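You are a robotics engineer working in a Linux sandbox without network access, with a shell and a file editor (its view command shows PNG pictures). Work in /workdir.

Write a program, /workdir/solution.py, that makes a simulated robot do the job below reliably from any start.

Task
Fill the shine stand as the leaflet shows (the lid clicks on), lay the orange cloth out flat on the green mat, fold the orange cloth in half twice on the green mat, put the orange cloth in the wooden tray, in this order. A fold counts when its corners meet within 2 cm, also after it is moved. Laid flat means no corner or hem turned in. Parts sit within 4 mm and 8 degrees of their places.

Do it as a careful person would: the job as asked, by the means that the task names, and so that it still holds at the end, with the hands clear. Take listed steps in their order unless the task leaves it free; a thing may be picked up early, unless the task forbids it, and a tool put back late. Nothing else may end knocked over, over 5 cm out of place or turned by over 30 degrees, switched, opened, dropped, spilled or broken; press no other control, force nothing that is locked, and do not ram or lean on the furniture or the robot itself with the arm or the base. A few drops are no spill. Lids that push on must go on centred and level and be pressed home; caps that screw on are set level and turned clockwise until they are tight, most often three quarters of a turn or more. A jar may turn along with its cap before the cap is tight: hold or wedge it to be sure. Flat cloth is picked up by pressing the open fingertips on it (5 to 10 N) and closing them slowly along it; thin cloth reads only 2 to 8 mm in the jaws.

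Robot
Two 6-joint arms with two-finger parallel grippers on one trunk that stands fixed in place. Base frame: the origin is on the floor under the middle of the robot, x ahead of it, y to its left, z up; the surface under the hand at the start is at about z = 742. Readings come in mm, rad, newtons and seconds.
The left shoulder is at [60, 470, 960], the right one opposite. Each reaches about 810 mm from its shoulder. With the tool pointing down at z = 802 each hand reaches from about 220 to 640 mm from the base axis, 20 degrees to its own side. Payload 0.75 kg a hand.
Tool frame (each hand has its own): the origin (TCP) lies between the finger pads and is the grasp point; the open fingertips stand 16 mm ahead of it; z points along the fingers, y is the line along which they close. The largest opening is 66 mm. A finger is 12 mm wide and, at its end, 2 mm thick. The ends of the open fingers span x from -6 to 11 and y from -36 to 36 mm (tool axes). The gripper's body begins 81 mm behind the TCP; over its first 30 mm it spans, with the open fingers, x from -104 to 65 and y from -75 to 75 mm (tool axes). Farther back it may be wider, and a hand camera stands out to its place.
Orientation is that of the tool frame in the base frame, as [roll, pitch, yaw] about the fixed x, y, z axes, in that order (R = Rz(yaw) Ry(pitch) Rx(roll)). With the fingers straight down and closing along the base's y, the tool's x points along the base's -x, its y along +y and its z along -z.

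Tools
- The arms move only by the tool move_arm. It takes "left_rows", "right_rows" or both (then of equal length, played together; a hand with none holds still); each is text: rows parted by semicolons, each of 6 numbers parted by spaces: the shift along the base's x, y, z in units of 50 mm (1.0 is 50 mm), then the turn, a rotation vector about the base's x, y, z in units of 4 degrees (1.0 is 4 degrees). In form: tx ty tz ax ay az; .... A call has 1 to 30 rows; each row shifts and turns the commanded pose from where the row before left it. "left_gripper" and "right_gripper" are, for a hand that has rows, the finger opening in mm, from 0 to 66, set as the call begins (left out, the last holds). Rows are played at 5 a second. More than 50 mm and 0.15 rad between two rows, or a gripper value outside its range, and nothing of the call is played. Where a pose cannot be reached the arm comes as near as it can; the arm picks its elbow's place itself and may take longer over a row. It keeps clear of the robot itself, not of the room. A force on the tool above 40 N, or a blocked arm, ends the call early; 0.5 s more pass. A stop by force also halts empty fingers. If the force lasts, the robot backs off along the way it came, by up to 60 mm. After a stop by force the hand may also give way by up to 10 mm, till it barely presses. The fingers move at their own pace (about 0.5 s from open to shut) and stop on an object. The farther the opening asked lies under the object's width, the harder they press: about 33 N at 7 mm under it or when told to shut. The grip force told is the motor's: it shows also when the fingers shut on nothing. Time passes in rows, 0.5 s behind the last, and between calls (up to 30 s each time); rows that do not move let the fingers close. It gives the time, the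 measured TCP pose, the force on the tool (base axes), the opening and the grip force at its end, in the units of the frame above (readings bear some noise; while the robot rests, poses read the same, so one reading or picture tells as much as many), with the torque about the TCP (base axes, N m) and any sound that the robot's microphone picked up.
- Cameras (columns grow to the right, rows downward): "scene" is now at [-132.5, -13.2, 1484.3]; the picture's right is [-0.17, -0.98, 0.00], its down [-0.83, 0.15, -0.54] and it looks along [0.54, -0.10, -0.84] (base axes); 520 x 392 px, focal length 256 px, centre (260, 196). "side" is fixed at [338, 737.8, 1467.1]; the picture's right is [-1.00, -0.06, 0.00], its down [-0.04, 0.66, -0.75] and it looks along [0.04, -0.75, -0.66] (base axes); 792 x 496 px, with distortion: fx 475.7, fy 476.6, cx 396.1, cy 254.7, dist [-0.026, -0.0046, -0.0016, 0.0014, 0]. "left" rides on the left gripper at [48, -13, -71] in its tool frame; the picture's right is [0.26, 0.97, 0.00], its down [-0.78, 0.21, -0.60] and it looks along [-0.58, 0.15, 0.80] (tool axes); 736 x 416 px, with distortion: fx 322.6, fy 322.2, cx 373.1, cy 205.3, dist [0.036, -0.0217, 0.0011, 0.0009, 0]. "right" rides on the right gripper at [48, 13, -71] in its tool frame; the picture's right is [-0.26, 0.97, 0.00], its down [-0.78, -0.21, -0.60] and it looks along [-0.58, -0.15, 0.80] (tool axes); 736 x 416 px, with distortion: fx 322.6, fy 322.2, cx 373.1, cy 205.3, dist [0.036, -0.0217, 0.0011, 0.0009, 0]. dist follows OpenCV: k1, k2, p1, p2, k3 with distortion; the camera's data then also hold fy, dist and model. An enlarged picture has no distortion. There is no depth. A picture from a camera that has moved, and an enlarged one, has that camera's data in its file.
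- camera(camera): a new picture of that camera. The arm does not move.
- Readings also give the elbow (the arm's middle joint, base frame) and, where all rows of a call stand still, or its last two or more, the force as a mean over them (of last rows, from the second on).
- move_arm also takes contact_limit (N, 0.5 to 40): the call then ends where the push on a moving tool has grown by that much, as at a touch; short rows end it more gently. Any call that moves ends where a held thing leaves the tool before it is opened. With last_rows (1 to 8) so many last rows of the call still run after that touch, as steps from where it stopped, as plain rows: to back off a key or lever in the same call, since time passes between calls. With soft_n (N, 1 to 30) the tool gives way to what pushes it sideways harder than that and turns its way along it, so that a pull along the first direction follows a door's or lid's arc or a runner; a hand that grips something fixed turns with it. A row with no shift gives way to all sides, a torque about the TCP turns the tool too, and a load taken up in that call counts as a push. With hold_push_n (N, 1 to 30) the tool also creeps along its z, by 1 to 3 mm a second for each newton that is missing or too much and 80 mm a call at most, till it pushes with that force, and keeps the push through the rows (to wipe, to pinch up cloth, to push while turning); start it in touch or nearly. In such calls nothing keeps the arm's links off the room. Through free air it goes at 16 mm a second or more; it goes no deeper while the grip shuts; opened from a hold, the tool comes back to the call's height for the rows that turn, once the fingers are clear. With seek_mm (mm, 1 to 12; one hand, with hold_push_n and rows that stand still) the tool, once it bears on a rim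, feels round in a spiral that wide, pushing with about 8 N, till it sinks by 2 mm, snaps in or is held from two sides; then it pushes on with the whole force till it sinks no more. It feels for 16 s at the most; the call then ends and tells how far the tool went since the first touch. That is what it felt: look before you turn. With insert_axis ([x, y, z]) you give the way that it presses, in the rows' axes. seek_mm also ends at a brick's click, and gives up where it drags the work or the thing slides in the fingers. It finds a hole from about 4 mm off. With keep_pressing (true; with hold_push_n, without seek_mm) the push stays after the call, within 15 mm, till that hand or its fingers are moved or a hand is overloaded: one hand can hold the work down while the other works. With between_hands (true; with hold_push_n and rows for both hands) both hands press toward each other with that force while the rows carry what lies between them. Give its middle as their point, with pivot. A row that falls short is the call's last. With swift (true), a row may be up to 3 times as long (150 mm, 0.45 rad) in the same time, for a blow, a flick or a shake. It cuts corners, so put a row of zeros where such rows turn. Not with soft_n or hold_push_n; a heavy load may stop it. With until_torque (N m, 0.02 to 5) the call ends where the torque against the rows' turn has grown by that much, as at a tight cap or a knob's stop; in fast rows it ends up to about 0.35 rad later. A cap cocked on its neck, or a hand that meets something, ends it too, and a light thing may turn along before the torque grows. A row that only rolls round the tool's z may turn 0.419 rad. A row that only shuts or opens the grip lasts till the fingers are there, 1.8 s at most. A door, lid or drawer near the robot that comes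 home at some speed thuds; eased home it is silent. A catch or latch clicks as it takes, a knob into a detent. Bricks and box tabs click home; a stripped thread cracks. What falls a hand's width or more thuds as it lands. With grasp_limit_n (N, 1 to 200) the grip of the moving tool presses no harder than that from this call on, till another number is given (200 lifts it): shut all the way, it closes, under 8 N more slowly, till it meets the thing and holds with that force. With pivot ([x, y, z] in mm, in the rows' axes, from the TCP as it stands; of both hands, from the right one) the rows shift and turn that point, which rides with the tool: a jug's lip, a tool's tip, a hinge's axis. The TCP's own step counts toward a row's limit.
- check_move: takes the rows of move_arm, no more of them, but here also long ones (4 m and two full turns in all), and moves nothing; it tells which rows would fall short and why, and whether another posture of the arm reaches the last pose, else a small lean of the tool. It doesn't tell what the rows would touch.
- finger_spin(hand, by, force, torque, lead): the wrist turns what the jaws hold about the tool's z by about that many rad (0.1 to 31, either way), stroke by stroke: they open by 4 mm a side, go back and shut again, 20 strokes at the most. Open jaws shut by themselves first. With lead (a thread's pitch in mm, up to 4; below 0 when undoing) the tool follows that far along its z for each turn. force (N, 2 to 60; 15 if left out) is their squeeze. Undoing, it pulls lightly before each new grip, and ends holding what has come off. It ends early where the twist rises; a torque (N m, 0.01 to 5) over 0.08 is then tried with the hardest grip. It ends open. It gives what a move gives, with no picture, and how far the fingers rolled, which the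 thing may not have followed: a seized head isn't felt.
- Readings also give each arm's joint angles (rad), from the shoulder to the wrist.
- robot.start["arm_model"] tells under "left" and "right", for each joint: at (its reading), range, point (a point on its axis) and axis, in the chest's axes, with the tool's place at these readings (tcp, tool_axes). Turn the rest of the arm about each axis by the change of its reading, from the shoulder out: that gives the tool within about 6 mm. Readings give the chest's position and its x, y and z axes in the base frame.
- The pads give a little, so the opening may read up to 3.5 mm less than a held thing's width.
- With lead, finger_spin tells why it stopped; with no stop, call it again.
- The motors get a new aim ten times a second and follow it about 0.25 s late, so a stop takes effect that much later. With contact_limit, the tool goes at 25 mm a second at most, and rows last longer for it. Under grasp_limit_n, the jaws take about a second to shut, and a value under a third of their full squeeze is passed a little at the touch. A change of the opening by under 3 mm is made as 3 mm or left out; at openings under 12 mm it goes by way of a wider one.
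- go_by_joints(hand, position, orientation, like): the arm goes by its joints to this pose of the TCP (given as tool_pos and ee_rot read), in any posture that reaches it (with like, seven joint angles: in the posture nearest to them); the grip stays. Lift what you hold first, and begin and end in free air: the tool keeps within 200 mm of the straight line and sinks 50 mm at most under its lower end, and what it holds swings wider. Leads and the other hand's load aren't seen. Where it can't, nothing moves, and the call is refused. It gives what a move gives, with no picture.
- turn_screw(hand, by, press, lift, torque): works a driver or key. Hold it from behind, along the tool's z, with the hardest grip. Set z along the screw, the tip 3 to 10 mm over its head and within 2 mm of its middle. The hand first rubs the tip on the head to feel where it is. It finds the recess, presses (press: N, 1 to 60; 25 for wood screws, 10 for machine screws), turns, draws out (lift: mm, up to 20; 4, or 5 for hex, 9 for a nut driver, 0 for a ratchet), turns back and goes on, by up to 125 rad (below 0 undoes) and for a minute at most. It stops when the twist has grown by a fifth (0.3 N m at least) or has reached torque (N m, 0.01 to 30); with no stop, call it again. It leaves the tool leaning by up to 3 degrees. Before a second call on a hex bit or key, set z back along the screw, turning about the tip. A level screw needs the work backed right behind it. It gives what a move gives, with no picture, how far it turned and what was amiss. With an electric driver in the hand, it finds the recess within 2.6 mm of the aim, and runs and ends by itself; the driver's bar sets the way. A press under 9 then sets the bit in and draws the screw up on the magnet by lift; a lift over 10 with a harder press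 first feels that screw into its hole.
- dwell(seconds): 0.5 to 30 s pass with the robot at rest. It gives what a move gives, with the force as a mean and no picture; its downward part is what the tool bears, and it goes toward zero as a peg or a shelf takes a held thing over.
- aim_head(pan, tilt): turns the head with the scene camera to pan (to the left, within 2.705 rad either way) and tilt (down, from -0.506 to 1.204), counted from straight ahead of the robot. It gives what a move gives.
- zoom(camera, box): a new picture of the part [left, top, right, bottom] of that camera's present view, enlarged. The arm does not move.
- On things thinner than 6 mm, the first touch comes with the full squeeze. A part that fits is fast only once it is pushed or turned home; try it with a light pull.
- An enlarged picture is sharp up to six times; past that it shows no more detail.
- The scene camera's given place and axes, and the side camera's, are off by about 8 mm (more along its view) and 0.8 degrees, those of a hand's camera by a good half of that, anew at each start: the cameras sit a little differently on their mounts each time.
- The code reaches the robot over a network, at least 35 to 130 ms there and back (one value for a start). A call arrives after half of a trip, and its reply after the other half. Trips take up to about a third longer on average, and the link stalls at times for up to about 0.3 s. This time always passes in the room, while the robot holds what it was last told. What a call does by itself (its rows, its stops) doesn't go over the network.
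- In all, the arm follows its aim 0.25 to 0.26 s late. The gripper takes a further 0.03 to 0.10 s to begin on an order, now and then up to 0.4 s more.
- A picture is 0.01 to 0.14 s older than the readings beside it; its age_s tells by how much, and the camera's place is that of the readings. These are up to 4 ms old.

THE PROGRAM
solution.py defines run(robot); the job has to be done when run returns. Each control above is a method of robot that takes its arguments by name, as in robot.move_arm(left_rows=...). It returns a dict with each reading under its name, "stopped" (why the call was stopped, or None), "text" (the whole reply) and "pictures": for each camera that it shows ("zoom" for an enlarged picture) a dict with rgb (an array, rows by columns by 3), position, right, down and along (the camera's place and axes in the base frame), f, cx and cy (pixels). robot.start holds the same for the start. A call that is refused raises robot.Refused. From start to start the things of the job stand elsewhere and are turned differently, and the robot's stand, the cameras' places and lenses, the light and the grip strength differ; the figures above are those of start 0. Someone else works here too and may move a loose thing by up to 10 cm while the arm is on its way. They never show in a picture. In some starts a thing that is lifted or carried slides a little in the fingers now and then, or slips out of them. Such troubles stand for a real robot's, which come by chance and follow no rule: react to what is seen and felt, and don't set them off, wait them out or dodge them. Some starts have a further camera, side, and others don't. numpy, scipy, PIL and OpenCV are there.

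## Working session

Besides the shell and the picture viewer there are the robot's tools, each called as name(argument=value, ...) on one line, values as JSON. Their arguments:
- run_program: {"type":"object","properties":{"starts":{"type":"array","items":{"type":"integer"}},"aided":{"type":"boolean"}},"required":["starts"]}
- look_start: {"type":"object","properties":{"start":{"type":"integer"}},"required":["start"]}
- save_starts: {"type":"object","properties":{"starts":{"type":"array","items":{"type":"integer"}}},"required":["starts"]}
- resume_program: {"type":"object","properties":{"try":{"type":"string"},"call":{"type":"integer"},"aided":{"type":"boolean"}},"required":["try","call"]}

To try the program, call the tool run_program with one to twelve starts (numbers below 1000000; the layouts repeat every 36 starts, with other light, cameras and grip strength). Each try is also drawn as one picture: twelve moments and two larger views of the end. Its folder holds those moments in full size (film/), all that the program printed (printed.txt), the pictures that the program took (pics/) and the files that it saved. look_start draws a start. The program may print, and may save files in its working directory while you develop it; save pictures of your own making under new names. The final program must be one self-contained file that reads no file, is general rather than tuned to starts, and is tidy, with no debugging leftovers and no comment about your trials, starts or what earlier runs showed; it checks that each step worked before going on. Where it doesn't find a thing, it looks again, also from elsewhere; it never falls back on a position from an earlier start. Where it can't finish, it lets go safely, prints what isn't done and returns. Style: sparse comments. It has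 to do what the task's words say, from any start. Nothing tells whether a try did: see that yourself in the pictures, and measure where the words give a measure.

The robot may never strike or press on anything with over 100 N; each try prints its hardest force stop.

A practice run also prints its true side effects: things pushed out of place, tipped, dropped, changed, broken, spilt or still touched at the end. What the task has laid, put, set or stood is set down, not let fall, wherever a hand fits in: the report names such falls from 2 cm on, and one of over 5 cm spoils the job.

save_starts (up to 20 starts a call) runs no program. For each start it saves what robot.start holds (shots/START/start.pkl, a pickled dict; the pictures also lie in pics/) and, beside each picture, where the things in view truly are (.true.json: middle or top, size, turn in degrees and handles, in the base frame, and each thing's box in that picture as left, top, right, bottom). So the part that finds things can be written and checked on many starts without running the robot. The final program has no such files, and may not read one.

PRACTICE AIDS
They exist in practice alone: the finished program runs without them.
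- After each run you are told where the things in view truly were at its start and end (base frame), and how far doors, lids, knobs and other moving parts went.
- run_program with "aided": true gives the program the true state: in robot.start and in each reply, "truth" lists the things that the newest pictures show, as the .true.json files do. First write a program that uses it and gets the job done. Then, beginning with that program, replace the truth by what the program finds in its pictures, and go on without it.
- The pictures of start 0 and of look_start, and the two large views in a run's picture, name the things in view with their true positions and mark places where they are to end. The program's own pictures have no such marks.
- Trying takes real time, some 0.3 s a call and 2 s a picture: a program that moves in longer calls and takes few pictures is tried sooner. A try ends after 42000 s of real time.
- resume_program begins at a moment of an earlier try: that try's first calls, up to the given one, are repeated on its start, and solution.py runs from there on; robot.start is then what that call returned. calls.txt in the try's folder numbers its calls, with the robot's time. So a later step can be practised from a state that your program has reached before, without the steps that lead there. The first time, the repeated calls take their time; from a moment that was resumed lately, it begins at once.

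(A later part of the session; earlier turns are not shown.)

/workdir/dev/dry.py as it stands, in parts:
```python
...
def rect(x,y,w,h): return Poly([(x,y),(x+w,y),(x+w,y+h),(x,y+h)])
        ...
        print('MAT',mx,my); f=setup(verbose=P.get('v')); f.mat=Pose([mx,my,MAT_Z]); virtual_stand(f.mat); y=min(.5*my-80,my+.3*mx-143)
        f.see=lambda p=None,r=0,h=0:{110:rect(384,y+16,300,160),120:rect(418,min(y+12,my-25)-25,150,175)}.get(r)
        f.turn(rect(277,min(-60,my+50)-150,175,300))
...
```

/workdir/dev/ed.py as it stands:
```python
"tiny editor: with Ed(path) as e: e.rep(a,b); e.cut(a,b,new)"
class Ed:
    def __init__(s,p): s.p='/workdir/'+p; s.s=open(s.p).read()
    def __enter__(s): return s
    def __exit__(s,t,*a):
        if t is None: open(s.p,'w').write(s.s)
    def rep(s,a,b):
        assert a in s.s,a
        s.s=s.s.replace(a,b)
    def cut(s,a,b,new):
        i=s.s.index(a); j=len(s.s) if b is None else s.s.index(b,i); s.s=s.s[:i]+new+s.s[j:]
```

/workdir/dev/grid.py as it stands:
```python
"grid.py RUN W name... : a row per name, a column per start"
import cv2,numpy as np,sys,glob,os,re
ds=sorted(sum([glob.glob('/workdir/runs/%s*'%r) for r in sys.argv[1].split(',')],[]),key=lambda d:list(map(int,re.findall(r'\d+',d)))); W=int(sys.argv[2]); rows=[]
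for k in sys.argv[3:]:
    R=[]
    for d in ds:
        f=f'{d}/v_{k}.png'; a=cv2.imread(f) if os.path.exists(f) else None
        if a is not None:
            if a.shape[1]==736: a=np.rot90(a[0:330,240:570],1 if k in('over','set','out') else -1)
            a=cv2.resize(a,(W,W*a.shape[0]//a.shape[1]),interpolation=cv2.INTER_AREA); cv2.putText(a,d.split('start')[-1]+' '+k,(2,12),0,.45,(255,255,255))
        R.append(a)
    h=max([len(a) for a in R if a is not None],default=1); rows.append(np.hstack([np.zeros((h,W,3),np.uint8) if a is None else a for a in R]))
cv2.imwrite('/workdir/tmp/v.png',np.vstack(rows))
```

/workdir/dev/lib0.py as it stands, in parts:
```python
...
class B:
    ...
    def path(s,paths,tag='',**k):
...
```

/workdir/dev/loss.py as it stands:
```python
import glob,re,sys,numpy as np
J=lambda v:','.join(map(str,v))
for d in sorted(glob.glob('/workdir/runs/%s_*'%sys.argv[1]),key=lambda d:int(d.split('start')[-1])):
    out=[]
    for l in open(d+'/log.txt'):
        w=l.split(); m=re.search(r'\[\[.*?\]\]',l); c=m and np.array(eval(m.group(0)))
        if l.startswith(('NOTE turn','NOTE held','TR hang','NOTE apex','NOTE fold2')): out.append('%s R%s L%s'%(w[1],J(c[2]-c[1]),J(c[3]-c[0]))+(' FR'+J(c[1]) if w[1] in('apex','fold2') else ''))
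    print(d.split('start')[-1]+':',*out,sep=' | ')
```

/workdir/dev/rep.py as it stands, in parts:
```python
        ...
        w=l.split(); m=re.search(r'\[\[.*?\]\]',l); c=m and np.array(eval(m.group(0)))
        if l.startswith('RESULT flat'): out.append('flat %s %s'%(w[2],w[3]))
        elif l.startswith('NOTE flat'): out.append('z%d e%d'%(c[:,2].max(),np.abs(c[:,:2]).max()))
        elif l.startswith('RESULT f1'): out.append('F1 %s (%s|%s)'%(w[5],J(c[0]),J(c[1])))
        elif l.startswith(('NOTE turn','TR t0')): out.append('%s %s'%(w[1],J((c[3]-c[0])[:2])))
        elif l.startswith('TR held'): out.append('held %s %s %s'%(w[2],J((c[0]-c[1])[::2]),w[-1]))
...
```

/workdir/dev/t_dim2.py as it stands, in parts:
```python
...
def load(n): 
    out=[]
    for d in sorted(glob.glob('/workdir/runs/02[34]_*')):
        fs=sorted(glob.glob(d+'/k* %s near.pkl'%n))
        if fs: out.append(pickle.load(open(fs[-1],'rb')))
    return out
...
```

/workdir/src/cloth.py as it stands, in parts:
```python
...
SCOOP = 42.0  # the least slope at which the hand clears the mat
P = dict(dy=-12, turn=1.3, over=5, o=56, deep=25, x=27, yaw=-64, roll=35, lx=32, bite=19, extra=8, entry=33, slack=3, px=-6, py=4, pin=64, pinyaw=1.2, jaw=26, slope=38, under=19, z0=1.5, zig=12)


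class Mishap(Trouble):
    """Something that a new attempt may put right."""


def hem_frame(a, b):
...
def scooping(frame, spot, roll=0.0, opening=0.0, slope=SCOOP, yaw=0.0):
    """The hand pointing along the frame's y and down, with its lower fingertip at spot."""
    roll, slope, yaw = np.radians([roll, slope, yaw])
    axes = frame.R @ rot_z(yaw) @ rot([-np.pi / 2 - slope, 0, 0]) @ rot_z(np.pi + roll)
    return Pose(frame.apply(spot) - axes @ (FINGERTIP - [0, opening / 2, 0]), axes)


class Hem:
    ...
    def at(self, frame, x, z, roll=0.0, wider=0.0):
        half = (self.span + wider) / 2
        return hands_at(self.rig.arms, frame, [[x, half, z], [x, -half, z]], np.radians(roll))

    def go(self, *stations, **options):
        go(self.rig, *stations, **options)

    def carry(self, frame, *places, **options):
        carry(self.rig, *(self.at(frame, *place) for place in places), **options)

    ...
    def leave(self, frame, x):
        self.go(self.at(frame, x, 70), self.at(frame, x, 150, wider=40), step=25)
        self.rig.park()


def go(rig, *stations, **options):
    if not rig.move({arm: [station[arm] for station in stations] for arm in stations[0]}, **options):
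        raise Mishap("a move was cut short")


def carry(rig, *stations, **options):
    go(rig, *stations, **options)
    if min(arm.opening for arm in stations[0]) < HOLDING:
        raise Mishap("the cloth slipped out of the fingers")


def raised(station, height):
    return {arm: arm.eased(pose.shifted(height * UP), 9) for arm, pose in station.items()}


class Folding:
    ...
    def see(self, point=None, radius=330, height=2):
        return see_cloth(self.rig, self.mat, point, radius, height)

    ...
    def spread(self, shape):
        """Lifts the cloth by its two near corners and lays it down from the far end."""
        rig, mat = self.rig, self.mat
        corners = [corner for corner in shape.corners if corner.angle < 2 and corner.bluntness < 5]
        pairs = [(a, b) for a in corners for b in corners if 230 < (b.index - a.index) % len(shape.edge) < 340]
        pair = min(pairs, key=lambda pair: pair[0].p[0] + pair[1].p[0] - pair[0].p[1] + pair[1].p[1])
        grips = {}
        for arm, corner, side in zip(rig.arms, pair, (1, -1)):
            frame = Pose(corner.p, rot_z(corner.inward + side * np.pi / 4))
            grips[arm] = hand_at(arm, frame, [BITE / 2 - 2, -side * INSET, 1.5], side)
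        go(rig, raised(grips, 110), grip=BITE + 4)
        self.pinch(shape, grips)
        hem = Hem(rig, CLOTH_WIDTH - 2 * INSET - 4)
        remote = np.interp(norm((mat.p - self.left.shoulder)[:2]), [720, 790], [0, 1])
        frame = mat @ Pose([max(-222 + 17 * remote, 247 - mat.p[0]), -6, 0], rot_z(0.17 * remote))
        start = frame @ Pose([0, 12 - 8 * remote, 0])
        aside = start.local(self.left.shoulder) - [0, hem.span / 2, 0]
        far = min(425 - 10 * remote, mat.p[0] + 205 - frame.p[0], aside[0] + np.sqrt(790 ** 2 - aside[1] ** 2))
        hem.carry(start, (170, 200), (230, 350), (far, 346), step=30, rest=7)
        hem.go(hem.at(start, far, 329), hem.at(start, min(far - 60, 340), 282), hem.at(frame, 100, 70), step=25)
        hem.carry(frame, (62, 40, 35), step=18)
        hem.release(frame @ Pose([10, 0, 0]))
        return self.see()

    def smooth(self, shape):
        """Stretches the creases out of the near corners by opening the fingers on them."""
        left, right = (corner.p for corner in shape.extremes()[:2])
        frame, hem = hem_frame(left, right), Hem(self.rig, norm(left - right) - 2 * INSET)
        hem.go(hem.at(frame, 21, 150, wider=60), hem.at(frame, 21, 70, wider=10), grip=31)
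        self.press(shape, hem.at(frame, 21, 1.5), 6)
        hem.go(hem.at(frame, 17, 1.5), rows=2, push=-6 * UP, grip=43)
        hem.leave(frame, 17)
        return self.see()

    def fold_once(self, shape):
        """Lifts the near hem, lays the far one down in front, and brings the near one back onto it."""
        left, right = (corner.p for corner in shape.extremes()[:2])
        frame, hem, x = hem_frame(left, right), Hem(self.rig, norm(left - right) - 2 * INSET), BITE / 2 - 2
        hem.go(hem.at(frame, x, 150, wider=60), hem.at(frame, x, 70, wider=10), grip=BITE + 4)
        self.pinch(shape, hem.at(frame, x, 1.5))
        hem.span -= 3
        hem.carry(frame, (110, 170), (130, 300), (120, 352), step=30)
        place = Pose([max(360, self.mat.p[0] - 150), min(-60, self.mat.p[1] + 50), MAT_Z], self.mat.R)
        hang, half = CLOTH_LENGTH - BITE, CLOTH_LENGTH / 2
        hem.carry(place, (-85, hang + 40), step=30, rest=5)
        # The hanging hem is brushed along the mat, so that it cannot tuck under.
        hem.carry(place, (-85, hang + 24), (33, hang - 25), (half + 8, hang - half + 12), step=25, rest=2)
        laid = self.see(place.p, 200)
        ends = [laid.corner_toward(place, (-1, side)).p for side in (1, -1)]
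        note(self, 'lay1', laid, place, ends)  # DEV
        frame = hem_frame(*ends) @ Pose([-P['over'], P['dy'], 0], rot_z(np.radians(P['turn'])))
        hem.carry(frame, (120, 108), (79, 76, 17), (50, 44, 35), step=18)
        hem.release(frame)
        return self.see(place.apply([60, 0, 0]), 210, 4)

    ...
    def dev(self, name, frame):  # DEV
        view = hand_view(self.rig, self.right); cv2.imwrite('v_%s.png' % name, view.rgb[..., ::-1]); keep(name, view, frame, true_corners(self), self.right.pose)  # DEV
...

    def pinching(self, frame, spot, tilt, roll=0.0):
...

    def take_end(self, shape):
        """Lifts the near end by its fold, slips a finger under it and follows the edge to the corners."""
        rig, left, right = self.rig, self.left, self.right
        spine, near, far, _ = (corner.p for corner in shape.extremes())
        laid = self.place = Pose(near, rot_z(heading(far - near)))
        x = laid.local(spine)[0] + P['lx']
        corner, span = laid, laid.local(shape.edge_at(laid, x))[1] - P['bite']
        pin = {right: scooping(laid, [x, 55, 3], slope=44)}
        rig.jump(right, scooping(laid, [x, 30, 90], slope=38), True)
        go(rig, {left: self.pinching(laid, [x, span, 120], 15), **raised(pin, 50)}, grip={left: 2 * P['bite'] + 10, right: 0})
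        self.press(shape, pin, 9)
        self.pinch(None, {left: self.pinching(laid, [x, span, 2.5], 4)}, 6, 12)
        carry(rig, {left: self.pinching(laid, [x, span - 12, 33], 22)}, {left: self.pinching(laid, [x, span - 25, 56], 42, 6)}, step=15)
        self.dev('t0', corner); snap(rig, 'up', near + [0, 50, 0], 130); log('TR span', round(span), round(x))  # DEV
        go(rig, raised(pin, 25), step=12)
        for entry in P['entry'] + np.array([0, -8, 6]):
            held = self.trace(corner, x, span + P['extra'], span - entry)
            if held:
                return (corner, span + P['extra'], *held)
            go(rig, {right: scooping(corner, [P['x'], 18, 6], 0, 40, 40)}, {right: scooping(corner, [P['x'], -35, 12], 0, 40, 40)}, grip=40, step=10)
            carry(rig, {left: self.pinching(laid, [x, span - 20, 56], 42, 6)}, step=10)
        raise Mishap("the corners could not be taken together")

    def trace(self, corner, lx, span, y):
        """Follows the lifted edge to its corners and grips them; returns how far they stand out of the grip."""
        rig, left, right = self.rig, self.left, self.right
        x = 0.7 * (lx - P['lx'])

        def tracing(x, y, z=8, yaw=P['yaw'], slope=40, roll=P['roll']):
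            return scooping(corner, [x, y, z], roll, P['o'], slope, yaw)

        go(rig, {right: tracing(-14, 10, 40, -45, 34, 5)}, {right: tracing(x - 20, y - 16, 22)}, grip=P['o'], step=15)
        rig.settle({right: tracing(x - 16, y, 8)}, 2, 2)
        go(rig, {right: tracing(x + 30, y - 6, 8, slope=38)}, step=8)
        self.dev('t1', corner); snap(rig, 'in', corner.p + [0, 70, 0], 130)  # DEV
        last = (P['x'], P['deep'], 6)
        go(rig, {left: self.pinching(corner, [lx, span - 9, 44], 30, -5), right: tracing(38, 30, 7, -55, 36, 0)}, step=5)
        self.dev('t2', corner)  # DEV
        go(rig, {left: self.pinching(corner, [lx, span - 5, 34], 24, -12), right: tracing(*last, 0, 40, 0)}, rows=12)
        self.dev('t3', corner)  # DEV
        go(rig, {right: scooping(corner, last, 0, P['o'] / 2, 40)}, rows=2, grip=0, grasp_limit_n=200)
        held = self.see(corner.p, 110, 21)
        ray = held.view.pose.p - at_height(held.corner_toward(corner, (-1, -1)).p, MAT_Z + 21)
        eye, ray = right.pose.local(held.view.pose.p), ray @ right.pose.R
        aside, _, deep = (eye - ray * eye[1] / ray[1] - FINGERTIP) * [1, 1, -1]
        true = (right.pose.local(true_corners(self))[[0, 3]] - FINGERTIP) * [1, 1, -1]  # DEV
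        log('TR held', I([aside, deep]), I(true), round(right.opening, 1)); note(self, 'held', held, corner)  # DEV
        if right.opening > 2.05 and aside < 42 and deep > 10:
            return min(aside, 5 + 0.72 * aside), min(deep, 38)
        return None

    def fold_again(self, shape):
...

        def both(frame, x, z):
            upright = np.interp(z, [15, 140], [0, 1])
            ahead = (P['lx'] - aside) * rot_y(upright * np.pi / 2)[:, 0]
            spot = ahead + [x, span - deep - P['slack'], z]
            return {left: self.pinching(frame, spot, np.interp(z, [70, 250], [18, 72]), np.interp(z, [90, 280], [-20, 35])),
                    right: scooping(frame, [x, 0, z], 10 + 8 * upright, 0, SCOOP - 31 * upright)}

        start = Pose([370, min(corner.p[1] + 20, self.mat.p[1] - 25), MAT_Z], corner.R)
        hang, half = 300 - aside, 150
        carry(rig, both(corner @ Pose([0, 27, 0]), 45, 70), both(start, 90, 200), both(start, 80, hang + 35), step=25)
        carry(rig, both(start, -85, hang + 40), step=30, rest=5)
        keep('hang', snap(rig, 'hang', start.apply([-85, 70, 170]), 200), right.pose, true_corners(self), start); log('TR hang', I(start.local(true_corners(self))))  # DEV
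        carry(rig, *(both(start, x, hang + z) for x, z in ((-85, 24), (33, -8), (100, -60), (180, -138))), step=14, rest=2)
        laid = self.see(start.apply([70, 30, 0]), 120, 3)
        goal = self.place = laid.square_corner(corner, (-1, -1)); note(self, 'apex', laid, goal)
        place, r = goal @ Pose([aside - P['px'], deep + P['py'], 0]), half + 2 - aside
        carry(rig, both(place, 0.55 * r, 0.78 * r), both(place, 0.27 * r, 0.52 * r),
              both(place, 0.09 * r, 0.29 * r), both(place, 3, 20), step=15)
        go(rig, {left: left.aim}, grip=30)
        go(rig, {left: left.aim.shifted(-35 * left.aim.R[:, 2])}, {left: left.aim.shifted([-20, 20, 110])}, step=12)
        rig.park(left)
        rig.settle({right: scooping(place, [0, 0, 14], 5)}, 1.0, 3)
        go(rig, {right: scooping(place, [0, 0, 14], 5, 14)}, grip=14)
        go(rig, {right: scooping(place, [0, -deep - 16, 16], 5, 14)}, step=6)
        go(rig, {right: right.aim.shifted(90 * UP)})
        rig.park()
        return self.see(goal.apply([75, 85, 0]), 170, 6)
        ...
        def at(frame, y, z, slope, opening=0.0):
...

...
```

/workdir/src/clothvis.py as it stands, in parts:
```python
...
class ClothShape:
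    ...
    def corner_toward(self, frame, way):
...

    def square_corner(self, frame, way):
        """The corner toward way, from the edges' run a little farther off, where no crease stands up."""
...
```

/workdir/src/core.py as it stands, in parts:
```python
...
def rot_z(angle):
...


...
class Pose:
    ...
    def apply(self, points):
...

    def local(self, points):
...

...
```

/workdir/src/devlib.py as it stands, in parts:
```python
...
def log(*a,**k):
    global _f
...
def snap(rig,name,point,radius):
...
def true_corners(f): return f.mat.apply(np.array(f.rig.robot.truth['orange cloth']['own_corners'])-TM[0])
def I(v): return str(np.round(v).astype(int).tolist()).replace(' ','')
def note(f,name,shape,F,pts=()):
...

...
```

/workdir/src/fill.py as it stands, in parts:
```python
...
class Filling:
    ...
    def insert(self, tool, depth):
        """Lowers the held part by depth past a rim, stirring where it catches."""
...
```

```bash
cd /workdir; python3 dev/rep.py 071; python3 dev/loss.py 071; python3 dev/grid.py 071 196 flat fold1 up in t3 held hang apex fold2 tray
```

```text
1:  z2 e182  flat 0.99 [291,347,294,354]  z2 e188  flat 0.99 [290,355,296,352]  F1 12 (1,-8,2|-2,-11,0)  turn 8,2  t0 8,2  held [29,29] 6,7 2.5  F2 19 (5,8|10,4|22,-1|15,15)  jaw 3.2  END 16 dy 0,2,-3
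3:  z2 e205  flat 0.99 [290,346,296,351]  z2 e211  flat 0.99 [291,353,300,349]  F1 16 (-5,-10,0|6,-14,2)  turn 10,-3  t0 9,-2  held [14,42] -2,9 2.4  F2 24 (-2,0|0,13|19,-1|4,8)  jaw 3.3  END 18 dy 0,6,-5
4:  z1 e208  flat 1.0 [294,348,294,351]  z1 e211  flat 1.0 [294,356,297,352]  F1 13 (-4,-11,0|3,-12,1)  turn 11,-3  t0 10,-2  held [25,27] 7,12 2.4  F2 19 (2,4|9,3|20,0|14,12)  jaw 3.1  END 18 dy -1,6,-3
5:  z6 e222  flat 0.99 [290,348,292,344]  z1 e228  flat 1.0 [292,353,297,351]  F1 14 (3,-7,11|-11,-7,0)  turn 7,3  t0 8,-1  held [32,14] 8,-7 2.6  F2 28 (8,-8|5,15|11,-3|16,-11)  jaw 4.1  END 31 dy 0,4,-4
6:  z2 e205  flat 0.99 [291,349,296,351]  z2 e211  flat 1.0 [291,349,297,357]  F1 14 (-3,-9,0|2,-13,1)  turn 8,-2  t0 9,5  held [17,28] 31,12 1.9  held [23,25] 33,16 1.6  held [60,28] 44,1 0.0  !TROUBLE fold_again the corners could not be taken together  !TROUBLE the corners could not be taken together
8:  z2 e213  flat 0.99 [291,347,296,352]  z2 e214  flat 0.99 [291,346,297,353]  F1 13 (0,-9,1|0,-12,0)  turn 8,-2  t0 8,0  held [26,25] 5,11 2.3  F2 16 (3,4|10,3|18,-2|12,12)  jaw 3.2  END 15 dy 2,4,2
9:  z3 e206  flat 0.99 [290,346,294,352]  z4 e214  flat 1.0 [287,354,299,357]  F1 14 (4,-7,2|0,-14,0)  turn 9,4  t0 7,3  held [24,32] 5,6 2.4  F2 12 (4,-1|7,5|14,0|12,8)  jaw 3.2  END 13 dy 5,6,0
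12:  z2 e212  flat 0.99 [290,349,293,351]  z2 e214  flat 0.99 [290,357,298,351]  F1 12 (3,-7,2|-2,-11,0)  turn 6,5  t0 5,8  held [39,10] 10,11 2.2  held [45,14] 6,7 2.4  held [45,15] 7,11 2.2  !TROUBLE fold_again the corners could not be taken together  !TROUBLE the corners could not be taken together
15:  z2 e208  flat 0.99 [293,347,295,350]  z2 e213  flat 1.0 [293,354,299,355]  F1 13 (-2,-8,1|1,-13,0)  turn 9,-2  t0 8,0  held [27,29] 3,10 2.3  F2 18 (6,-1|6,8|21,-1|10,13)  jaw 7.6  END 17 dy 2,4,-1
16:  z3 e211  flat 0.99 [290,348,295,351]  z2 e217  flat 1.0 [291,356,298,355]  F1 11 (0,-6,2|-1,-11,0)  turn 7,-1  t0 8,2  held [18,31] -5,15 2.3  F2 27 (4,3|7,8|26,-1|6,17)  jaw 3.1  END 20 dy -2,2,-4
1: | turn R12,-2,0 L8,2,2 | held R11,-2,0 L6,9,0 | hang R1,0,-5 L7,6,3 | apex R13,-7,0 L7,7,3 FR2,6,3 | fold2 R12,-5,-1 L10,7,2 FR10,4,2
3: | turn R15,5,2 L10,-3,0 | held R12,5,1 L-1,8,-4 | hang R-3,-4,-2 L-1,8,1 | apex R19,-10,10 L-1,8,1 FR2,11,1 | fold2 R19,-14,4 L6,8,3 FR0,13,1
4: | turn R12,3,1 L11,-3,0 | held R11,4,0 L6,14,-3 | hang R2,-1,-5 L7,13,1 | apex R11,-5,-1 L7,13,2 FR1,4,3 | fold2 R11,-3,0 L12,8,3 FR9,3,1
5: | turn R8,-12,0 L7,3,11 | held R8,-12,0 L8,-5,5 | hang R-6,-12,-3 L9,-8,4 | apex R6,-15,7 L9,-9,5 FR5,15,3 | fold2 R6,-18,-1 L8,-3,-1 FR5,15,3
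6: | turn R14,1,1 L8,-2,0 | held R9,2,0 L31,5,-13 | held R9,2,0 L34,15,-6 | held R9,2,0 L44,3,2
8: | turn R12,-2,0 L8,-2,1 | held R12,-2,0 L4,11,-3 | hang R1,3,-7 L5,9,1 | apex R9,-5,0 L5,9,1 FR8,3,3 | fold2 R8,-5,-1 L9,8,3 FR10,3,2
9: | turn R14,-2,0 L9,4,2 | held R12,-3,0 L4,6,-1 | hang R4,1,-7 L7,4,0 | apex R6,-7,1 L7,4,0 FR5,6,6 | fold2 R7,-5,-1 L8,9,2 FR7,5,2
12: | turn R11,-3,0 L6,5,2 | held R10,-3,0 L10,15,2 | held R10,-4,0 L7,9,-1 | held R10,-4,0 L8,10,-4
15: | turn R14,2,0 L9,-2,1 | held R13,3,0 L2,10,-4 | hang R-2,-3,-4 L4,10,0 | apex R14,-8,1 L3,10,1 FR6,8,4 | fold2 R15,-9,0 L4,14,4 FR6,8,1
16: | turn R11,-3,0 L7,-1,2 | held R9,-3,0 L-5,14,-7 | hang R-5,-8,0 L-3,14,1 | apex R17,-9,3 L-2,15,0 FR2,9,1 | fold2 R19,-9,1 L2,14,5 FR7,8,1
```

View /workdir/tmp/v.png

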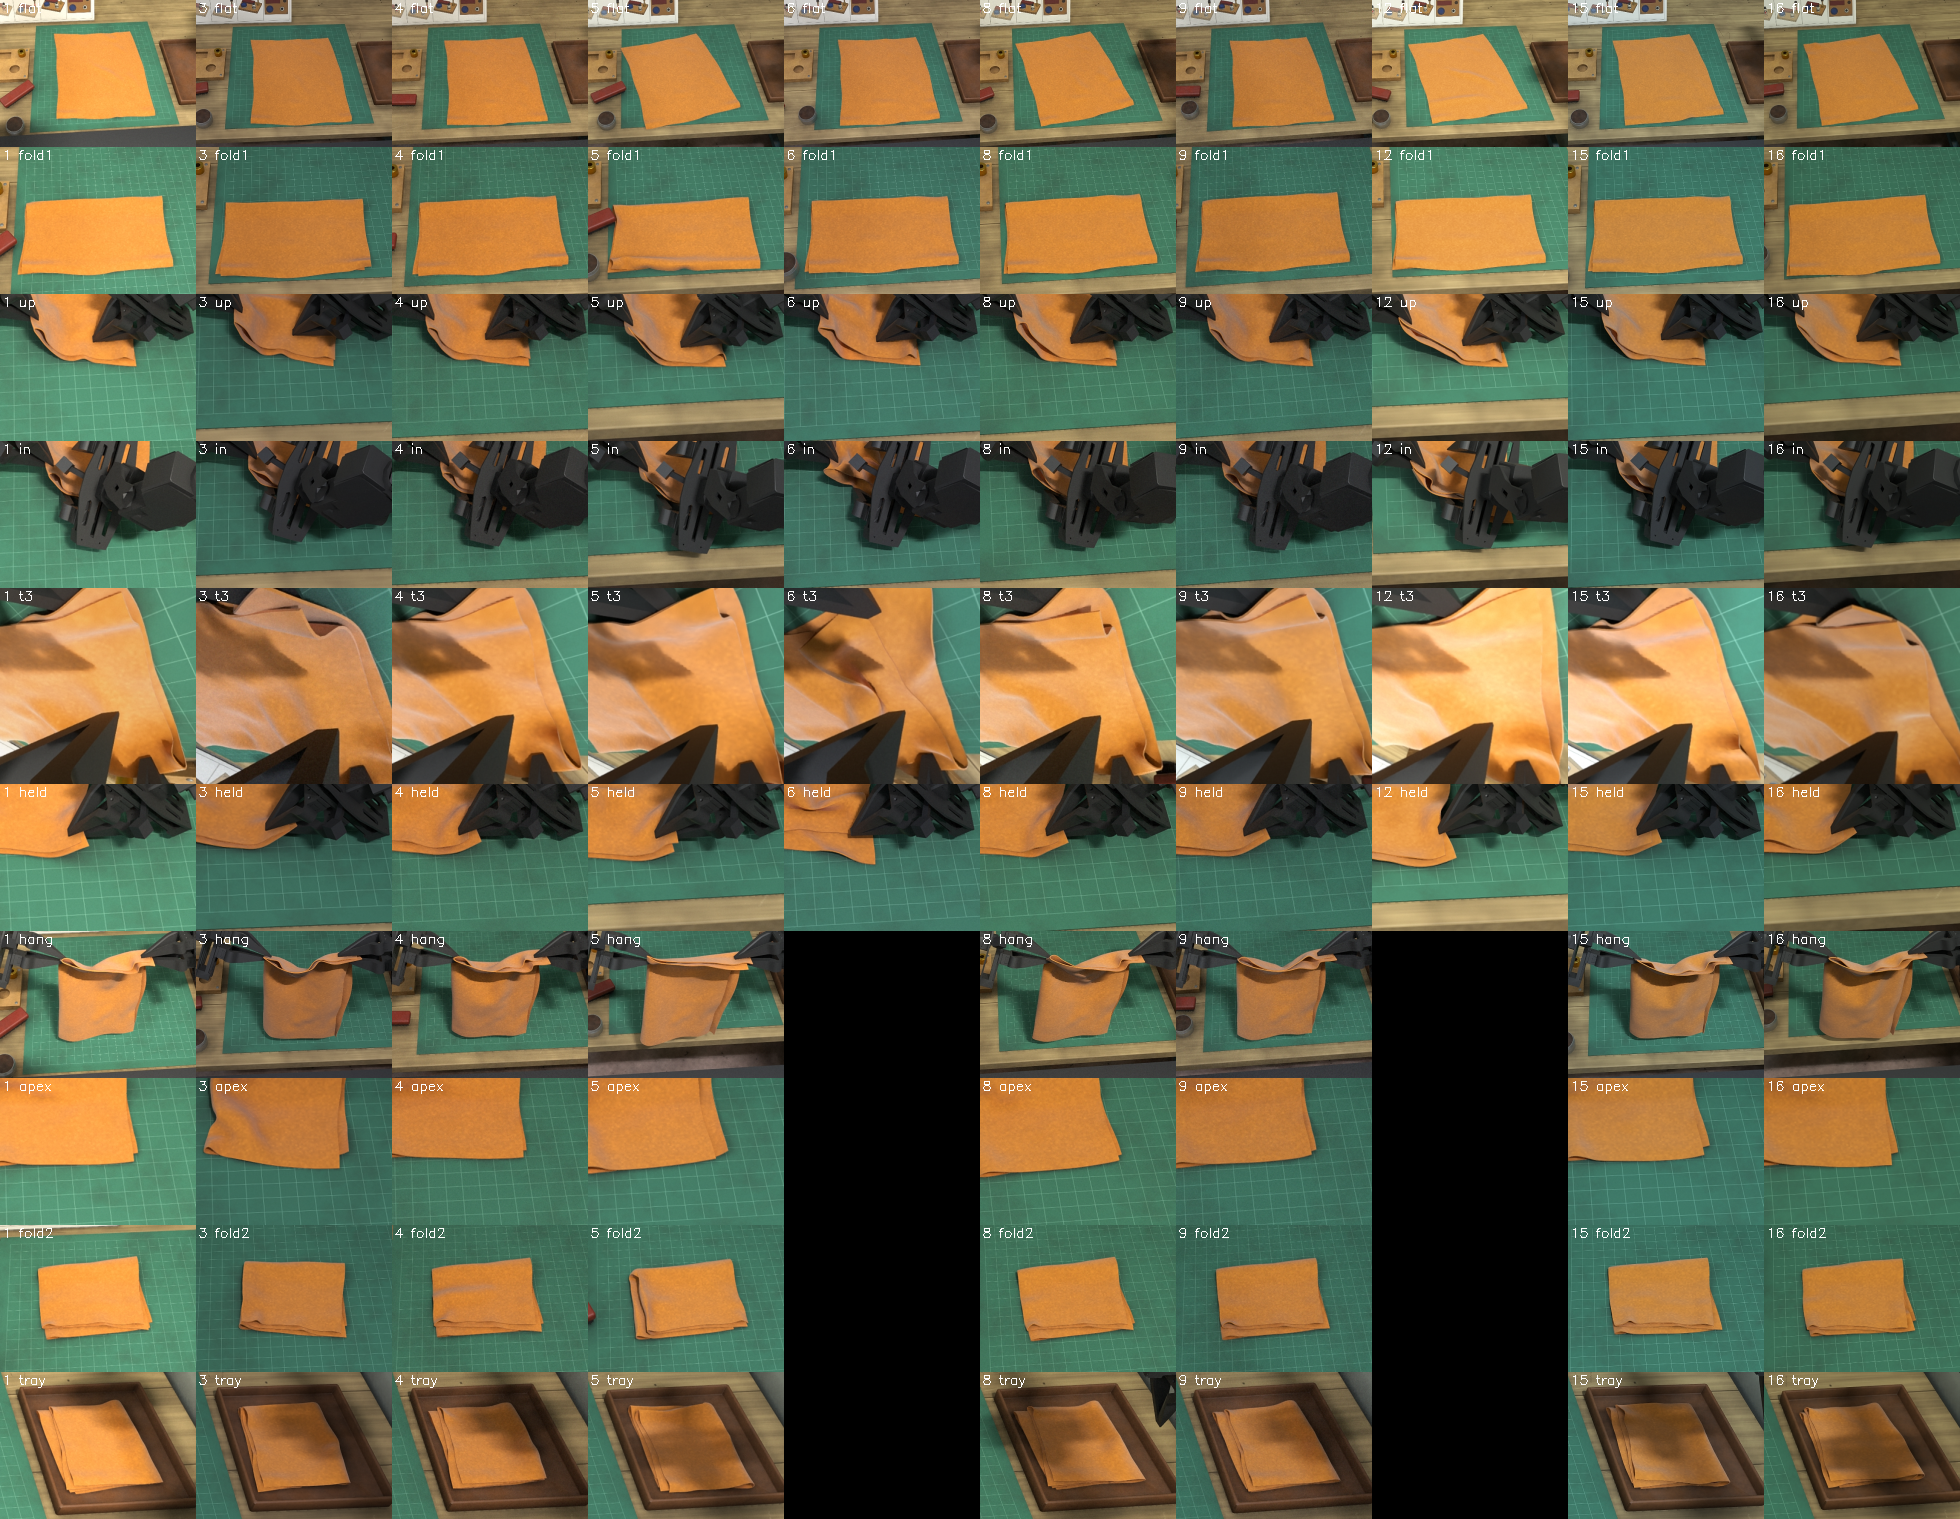

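```bash
cd /workdir && cat > /tmp/c.py <<'E'
import sys,pickle,glob; sys.path.insert(0,'/workdir/src')
from cloth import *
rows=[[],[],[]]
for s in (6,3,16,12,8):
    d='/workdir/runs/071_start%d'%s
    rows[0].append(cv2.resize(cv2.imread(d+'/v_up.png')[:260,40:420],(380,260)))
    for n,row in (('t1',1),('t2',2)):
        v=pickle.load(open(sorted(glob.glob(d+'/k* %s.pkl'%n))[0],'rb'))[0]
        rows[row].append(cv2.resize(np.rot90(v.rgb[0:380,180:640,::-1],-1),(380,460),interpolation=cv2.INTER_AREA))
cv2.imwrite('/workdir/tmp/v.png',np.vstack([np.hstack(r) for r in rows]))
for roll,o in ((35,56),(25,66),(35,66)):
    p=scooping(Pose([0,0,0]),[40,113,8],roll,o,38,-64); print(roll,o,p.apply(FINGERTIP+[0,o/2,0]),p.apply(FINGERTIP+[0,-o/2,-30]))
E
cd tmp && python3 /tmp/c.py; cd ..; grep -h "^TR t[0-3]\|^shut\|span" runs/071_start6/log.txt | head -8| cut -c1-150;  grep -h "^NOTE flat\|^shut\|^lift" runs/071_start5/log.txt | cut -c1-150; grep -h "^shut" runs/071_start*/log.txt | grep -v " r "
```

```text
35 56 [79.5 96.5 44.1] [ 18.8 102.6  26.5]
25 66 [ 85.3 104.1  55.1] [ 18.8 102.6  26.5]
35 66 [86.5 93.6 50.6] [ 18.8 102.6  26.5]
shut 16 l 3.7 1.1 0.1 F0 2 11 o2.4 r 0.0 -0.5 0.2 F0 0 11 o2.4
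shut 42 l 2.5 1.5 -0.0 F0 1 9 o2.4 r -0.0 0.1 -0.0 F0 -1 13 o2.4
shut 75 l -5.4 -5.1 -0.1 F1 -2 11 o2.4
TR t0 [[2,0,1],[291,7,1],[303,11,1],[11,5,3]] tip [47,57,3] lag [1,2,0] F [2,2,11] [2.2, 0.0]
TR span 149 46
TR t1 [[-2,4,1],[291,7,1],[303,12,1],[8,11,3]] tip [60,104,28] lag [0,3,2] F [-1,-2,2] [2.2, 55.6]
TR t2 [[19,-7,32],[290,8,1],[300,11,1],[51,8,3]] tip [51,43,30] lag [0,3,1] F [2,4,-4] [2.2, 55.6]
TR t3 [[19,11,38],[290,8,1],[300,10,1],[46,14,4]] tip [28,43,27] lag [1,0,-1] F [-2,-2,2] [2.2, 55.6]
shut 16 l 4.6 2.0 -2.2 F1 1 11 o2.4 r -0.9 1.7 -0.3 F-1 -1 9 o2.4
lift 17 l 4.9 -1.2 3.8 F2 -5 -2 o2.4 r -1.8 0.6 -0.9 F1 -2 -3 o2.4
NOTE flat0 FL,FR,NR,NL [[114,222,1],[174,-62,1],[-164,-146,1],[-220,141,6]] seen 
NOTE flat FL,FR,NR,NL [[114,223,1],[174,-63,1],[-169,-146,1],[-228,145,-1]] seen 
shut 44 l -1.2 -0.8 -1.6 F-1 2 10 o2.2 r 1.2 1.2 -0.1 F-1 -1 14 o2.4
lift 45 l -1.2 -2.0 2.3 F0 -2 -4 o2.0 r 1.0 3.0 0.2 F-1 1 -3 o2.4
shut 84 l -1.2 1.3 -1.9 F-2 2 11 o2.2
lift 85 l -0.1 0.7 -2.2 F1 -2 -2 o2.0
shut 75 l -1.4 -0.6 -0.5 F0 1 10 o8.6
shut 82 l -4.8 -4.3 0.0 F-2 2 8 o2.1
shut 83 l -1.5 -0.2 -1.2 F0 0 12 o6.1
shut 83 l -0.0 -2.3 1.7 F-2 3 11 o5.2
shut 79 l -2.2 0.4 -1.4 F1 -1 10 o2.4
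shut 84 l -2.6 -0.2 0.0 F0 0 11 o5.8
shut 84 l -1.2 1.3 -1.9 F-2 2 11 o2.2
shut 75 l -5.4 -5.1 -0.1 F1 -2 11 o2.4
shut 74 l -2.5 -1.2 0.6 F-5 6 10 o5.1
shut 79 l -0.8 1.3 -0.8 F-2 2 8 o2.2
```

View /workdir/tmp/v.png

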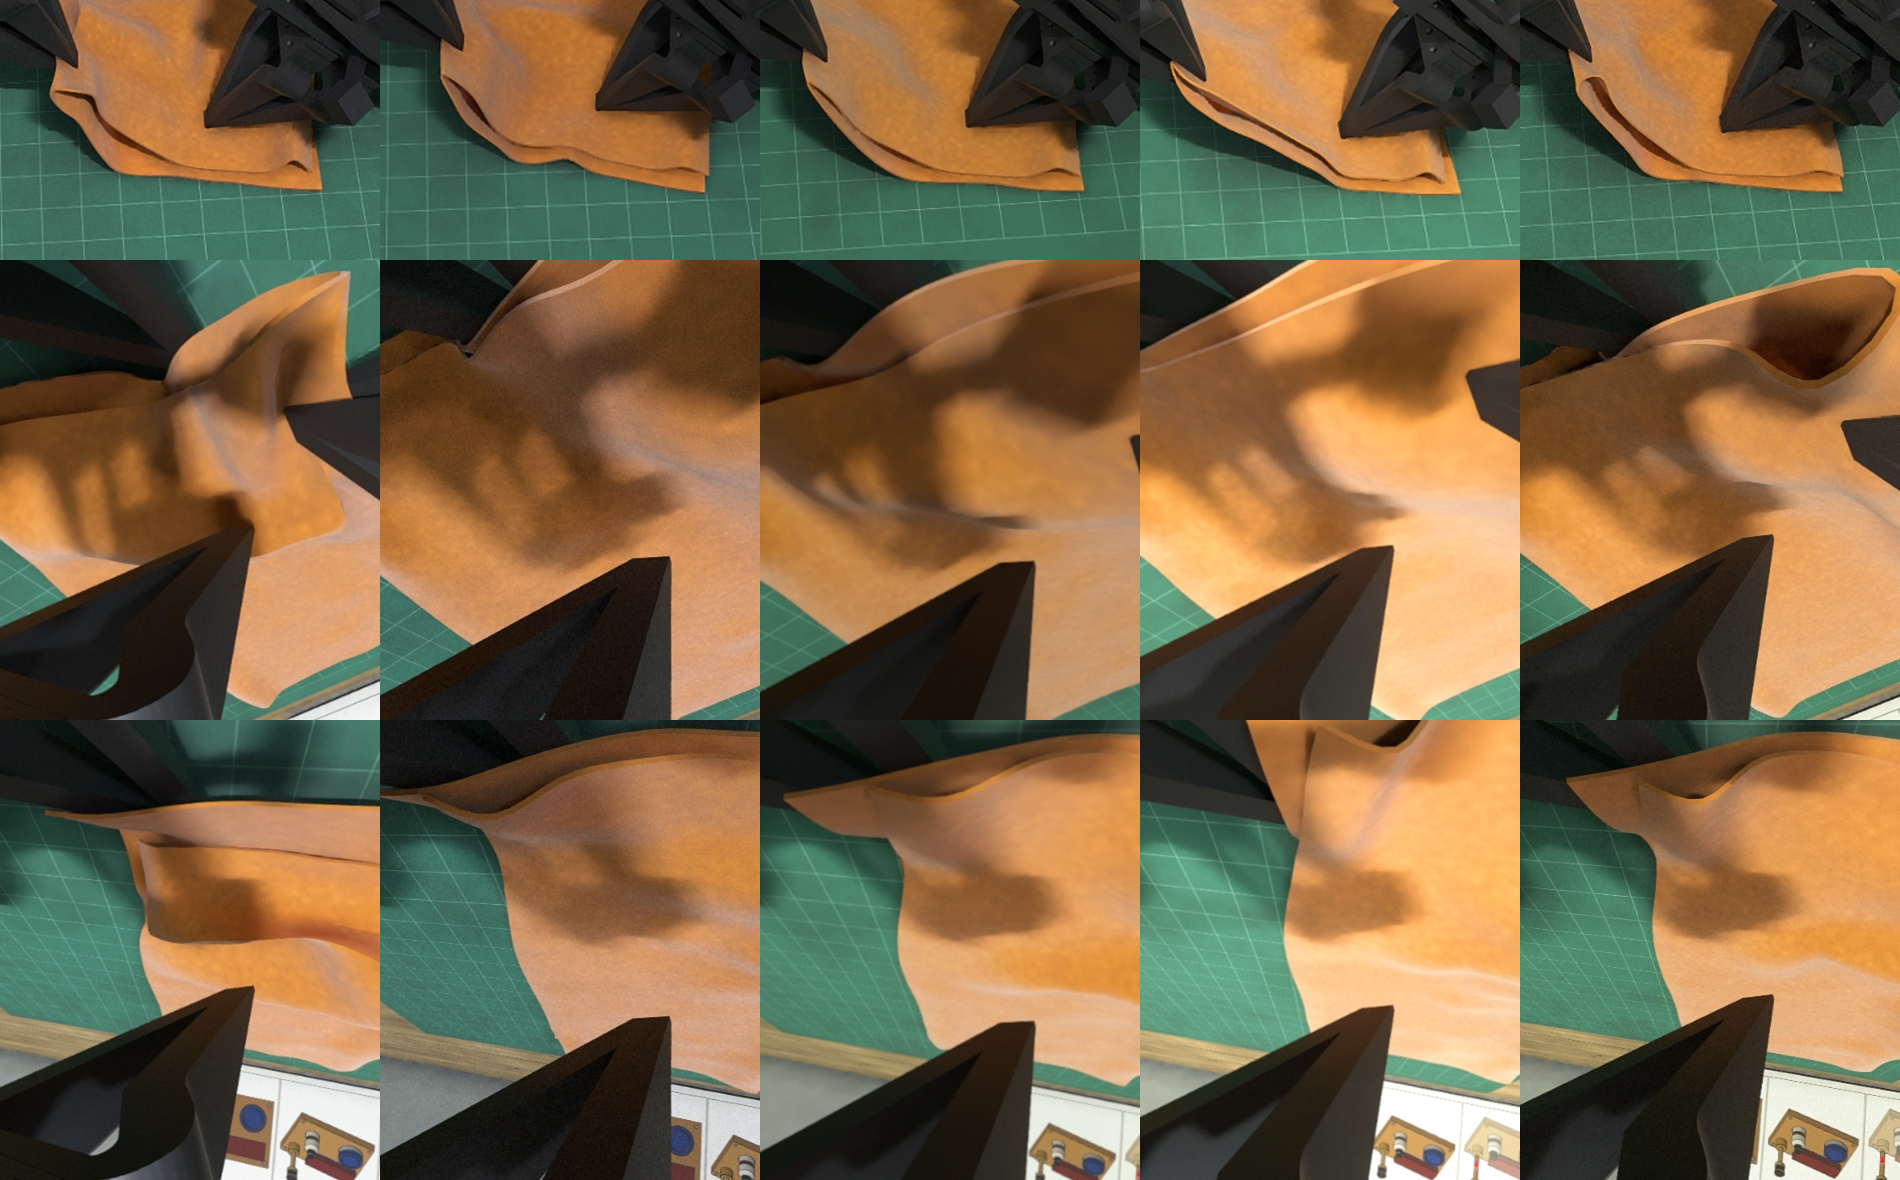

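```bash
cd /workdir && cp src/cloth.py dev/cloth_071.py && PYTHONPATH=dev python3 - <<'E'
from ed import Ed
with Ed('src/cloth.py') as e:
    e.cut("P = dict(dy=-12","\n\n\nclass Mishap","P = dict(dy=-13.5, turn=1.3, over=5, o=56, deep=25, x=26, yaw=-64, roll=50, lx=32, bite=19, pull=6, entry=20, slack=0, px=-5, py=1, pin=64, pinyaw=1.2, jaw=26, slope=38, under=19, z0=1.5, zig=12)")
    e.rep("max(-222 + 17 * remote, 247 - mat.p[0]), -6, 0], rot_z(0.17 * remote))","max(-217 + 17 * remote, 250 - mat.p[0]), -8, 0], rot_z(0.13 * remote))")
    e.rep("hem.at(frame, 17, 1.5), rows=2, push=-6 * UP, grip=43)\n        hem.leave(frame, 17)","hem.at(frame, 18, 1.5), rows=2, push=-6 * UP, grip=42)\n        hem.leave(frame, 18)")
    e.rep("hem.span -= 3","hem.span -= 5")
    e.cut("        carry(rig, {left: self.pinching(laid, [x, span - 12, 33]","    def trace",'''        carry(rig, {left: self.pinching(laid, [x, span - 12, 33], 22)}, {left: self.pinching(laid, [x, span - 24, 52], 42, 6)}, step=15)
        self.dev('t0', corner)  # DEV
        go(rig, raised(pin, 30), step=12)
        top = laid.apply([x, span - P['pull'], 52])
        carry(rig, {left: self.pinching(laid, laid.local(top), 42, 6)}, step=5)
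        corner = Pose(self.see(near + [0, 50, 0], 130).corner_toward(laid, (-1, -1)).p, laid.R)
        x, y, _ = corner.local(top)
        snap(rig, 'up', near + [0, 50, 0], 130); log('TR up', I(corner.local(true_corners(self))), 'span', round(y), I(laid.local(corner.p)))  # DEV
        for entry in P['entry'] + np.array([0, -10]):
            held = self.trace(corner, x, y + 24, y - entry)
            if held:
                return (corner, y + 24, *held)
            go(rig, {right: scooping(corner, [P['x'], 18, 6], 0, 40, 40)}, {right: scooping(corner, [P['x'], -35, 12], 0, 40, 40)}, grip=40, step=10)
            carry(rig, {left: self.pinching(corner, [x, y, 52], 42, 6)}, step=10)
        raise Mishap("the corners could not be taken together")

''')
    e.rep("""slope=40, roll=P['roll']):
            return scooping(corner, [x, y, z], roll, P['o'], slope, yaw)""","""slope=38, roll=P['roll']):
            return scooping(corner, [x, y, z], roll, 66, slope, yaw)""")
    e.rep("grip=P['o'], step=15)","grip=66, step=15)")
    e.rep("tracing(x + 30, y - 6, 8, slope=38)","tracing(x + 32, y - 6, 8)")
    e.rep("scooping(corner, last, 0, P['o'] / 2, 40)}, rows=2","scooping(corner, last, 0, 34, 40)}, rows=2")
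    e.rep("if right.opening > 2.05 and aside < 42 and deep > 10:","if right.opening > 2.05 and aside + deep < 75 and deep > 8:")
    e.rep("def both(frame, x, z):","def both(frame, x, z, skew=0.0):"); e.rep("spot = ahead + [x, span","spot = ahead + [x + skew, span")
    e.cut("        laid = self.see(start.apply([70, 30, 0])","        go(rig, {left: left.aim}, grip=30)",'''        laid = self.see(start.apply([70, 60, 0]), 150, 3)
        goal = self.place = laid.square_corner(corner, (-1, -1)); note(self, 'apex', laid, goal)
        skew = np.clip(goal.local(laid.corner_toward(corner, (-1, 1)).p)[0] - 4, -20, 10)
        offset, r = Pose([aside - P['px'], deep + P['py'], 0]), half + 2 - aside
        place = goal @ offset
        carry(rig, *(both(place, x * r, z * r, skew) for x, z in ((0.55, 0.78), (0.27, 0.52), (0.1, 0.3))), step=15)
        laid = self.see(goal.apply([0, 50, 0]), 130, 3)
        drift = goal.local(laid.square_corner(corner, (-1, -1)).p)
        note(self, 'low', laid, goal); log('TR drift', I(drift), round(skew))  # DEV
        goal = self.place = goal @ Pose([np.clip(drift[0], -4, 10), 0, 0])
        place = goal @ offset
        carry(rig, both(place, 3, 20, skew), step=8)
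''')
with Ed('dev/dry.py') as e: e.rep("120:rect(418","130:rect(374,y+6,300,160) if h!=3 else rect(418,min(y+12,my-25)-25,150,175),150:rect(418")
with Ed('dev/loss.py') as e: e.rep("'NOTE turn','NOTE held','TR hang','NOTE apex','NOTE fold2'","'NOTE turn','TR hang','NOTE apex','NOTE low','NOTE fold2'"); e.rep("('apex','fold2')","('apex','low','fold2')")
with Ed('dev/rep.py') as e:
    e.rep("('NOTE turn','TR t0')): out.append('%s %s'%(w[1],J((c[3]-c[0])[:2])))","('NOTE turn','TR up')): out.append('%s %s'%(w[1],J((c[3]-c[0])[:2]))+(' S%s%s'%(w[-2],w[-1]) if w[1]=='up' else ''))\n        elif l.startswith('TR drift'): out.append('drift %s %s'%(w[2],w[3]))")
    e.rep("out.append('flat %s %s'%(w[2],w[3]))","out.append('%s'%w[2])")
E
cd tmp; for a in "yaw=-64,roll=50" "yaw=-72,roll=50" "yaw=-72,roll=42"; do echo $a; python3 ../dev/dry.py "mx=[495],my=[-100,-200],$a"; done
```

```text
yaw=-64,roll=50
MAT 495 -100
MAT 495 -200
line  209  stand 15
line  229  stand 15
line  230  stand 15
line  231  stand 15
line  234  stand 17
yaw=-72,roll=50
MAT 495 -100
line  230  body -2
MAT 495 -200
line  209  stand 15
line  229  stand 15
line  230  body -2  stand 15
line  231  stand 15
line  234  stand 17
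yaw=-72,roll=42
MAT 495 -100
MAT 495 -200
line  209  stand 15
line  229  stand 15
line  230  stand 15
line  231  stand 15
line  234  stand 17
```

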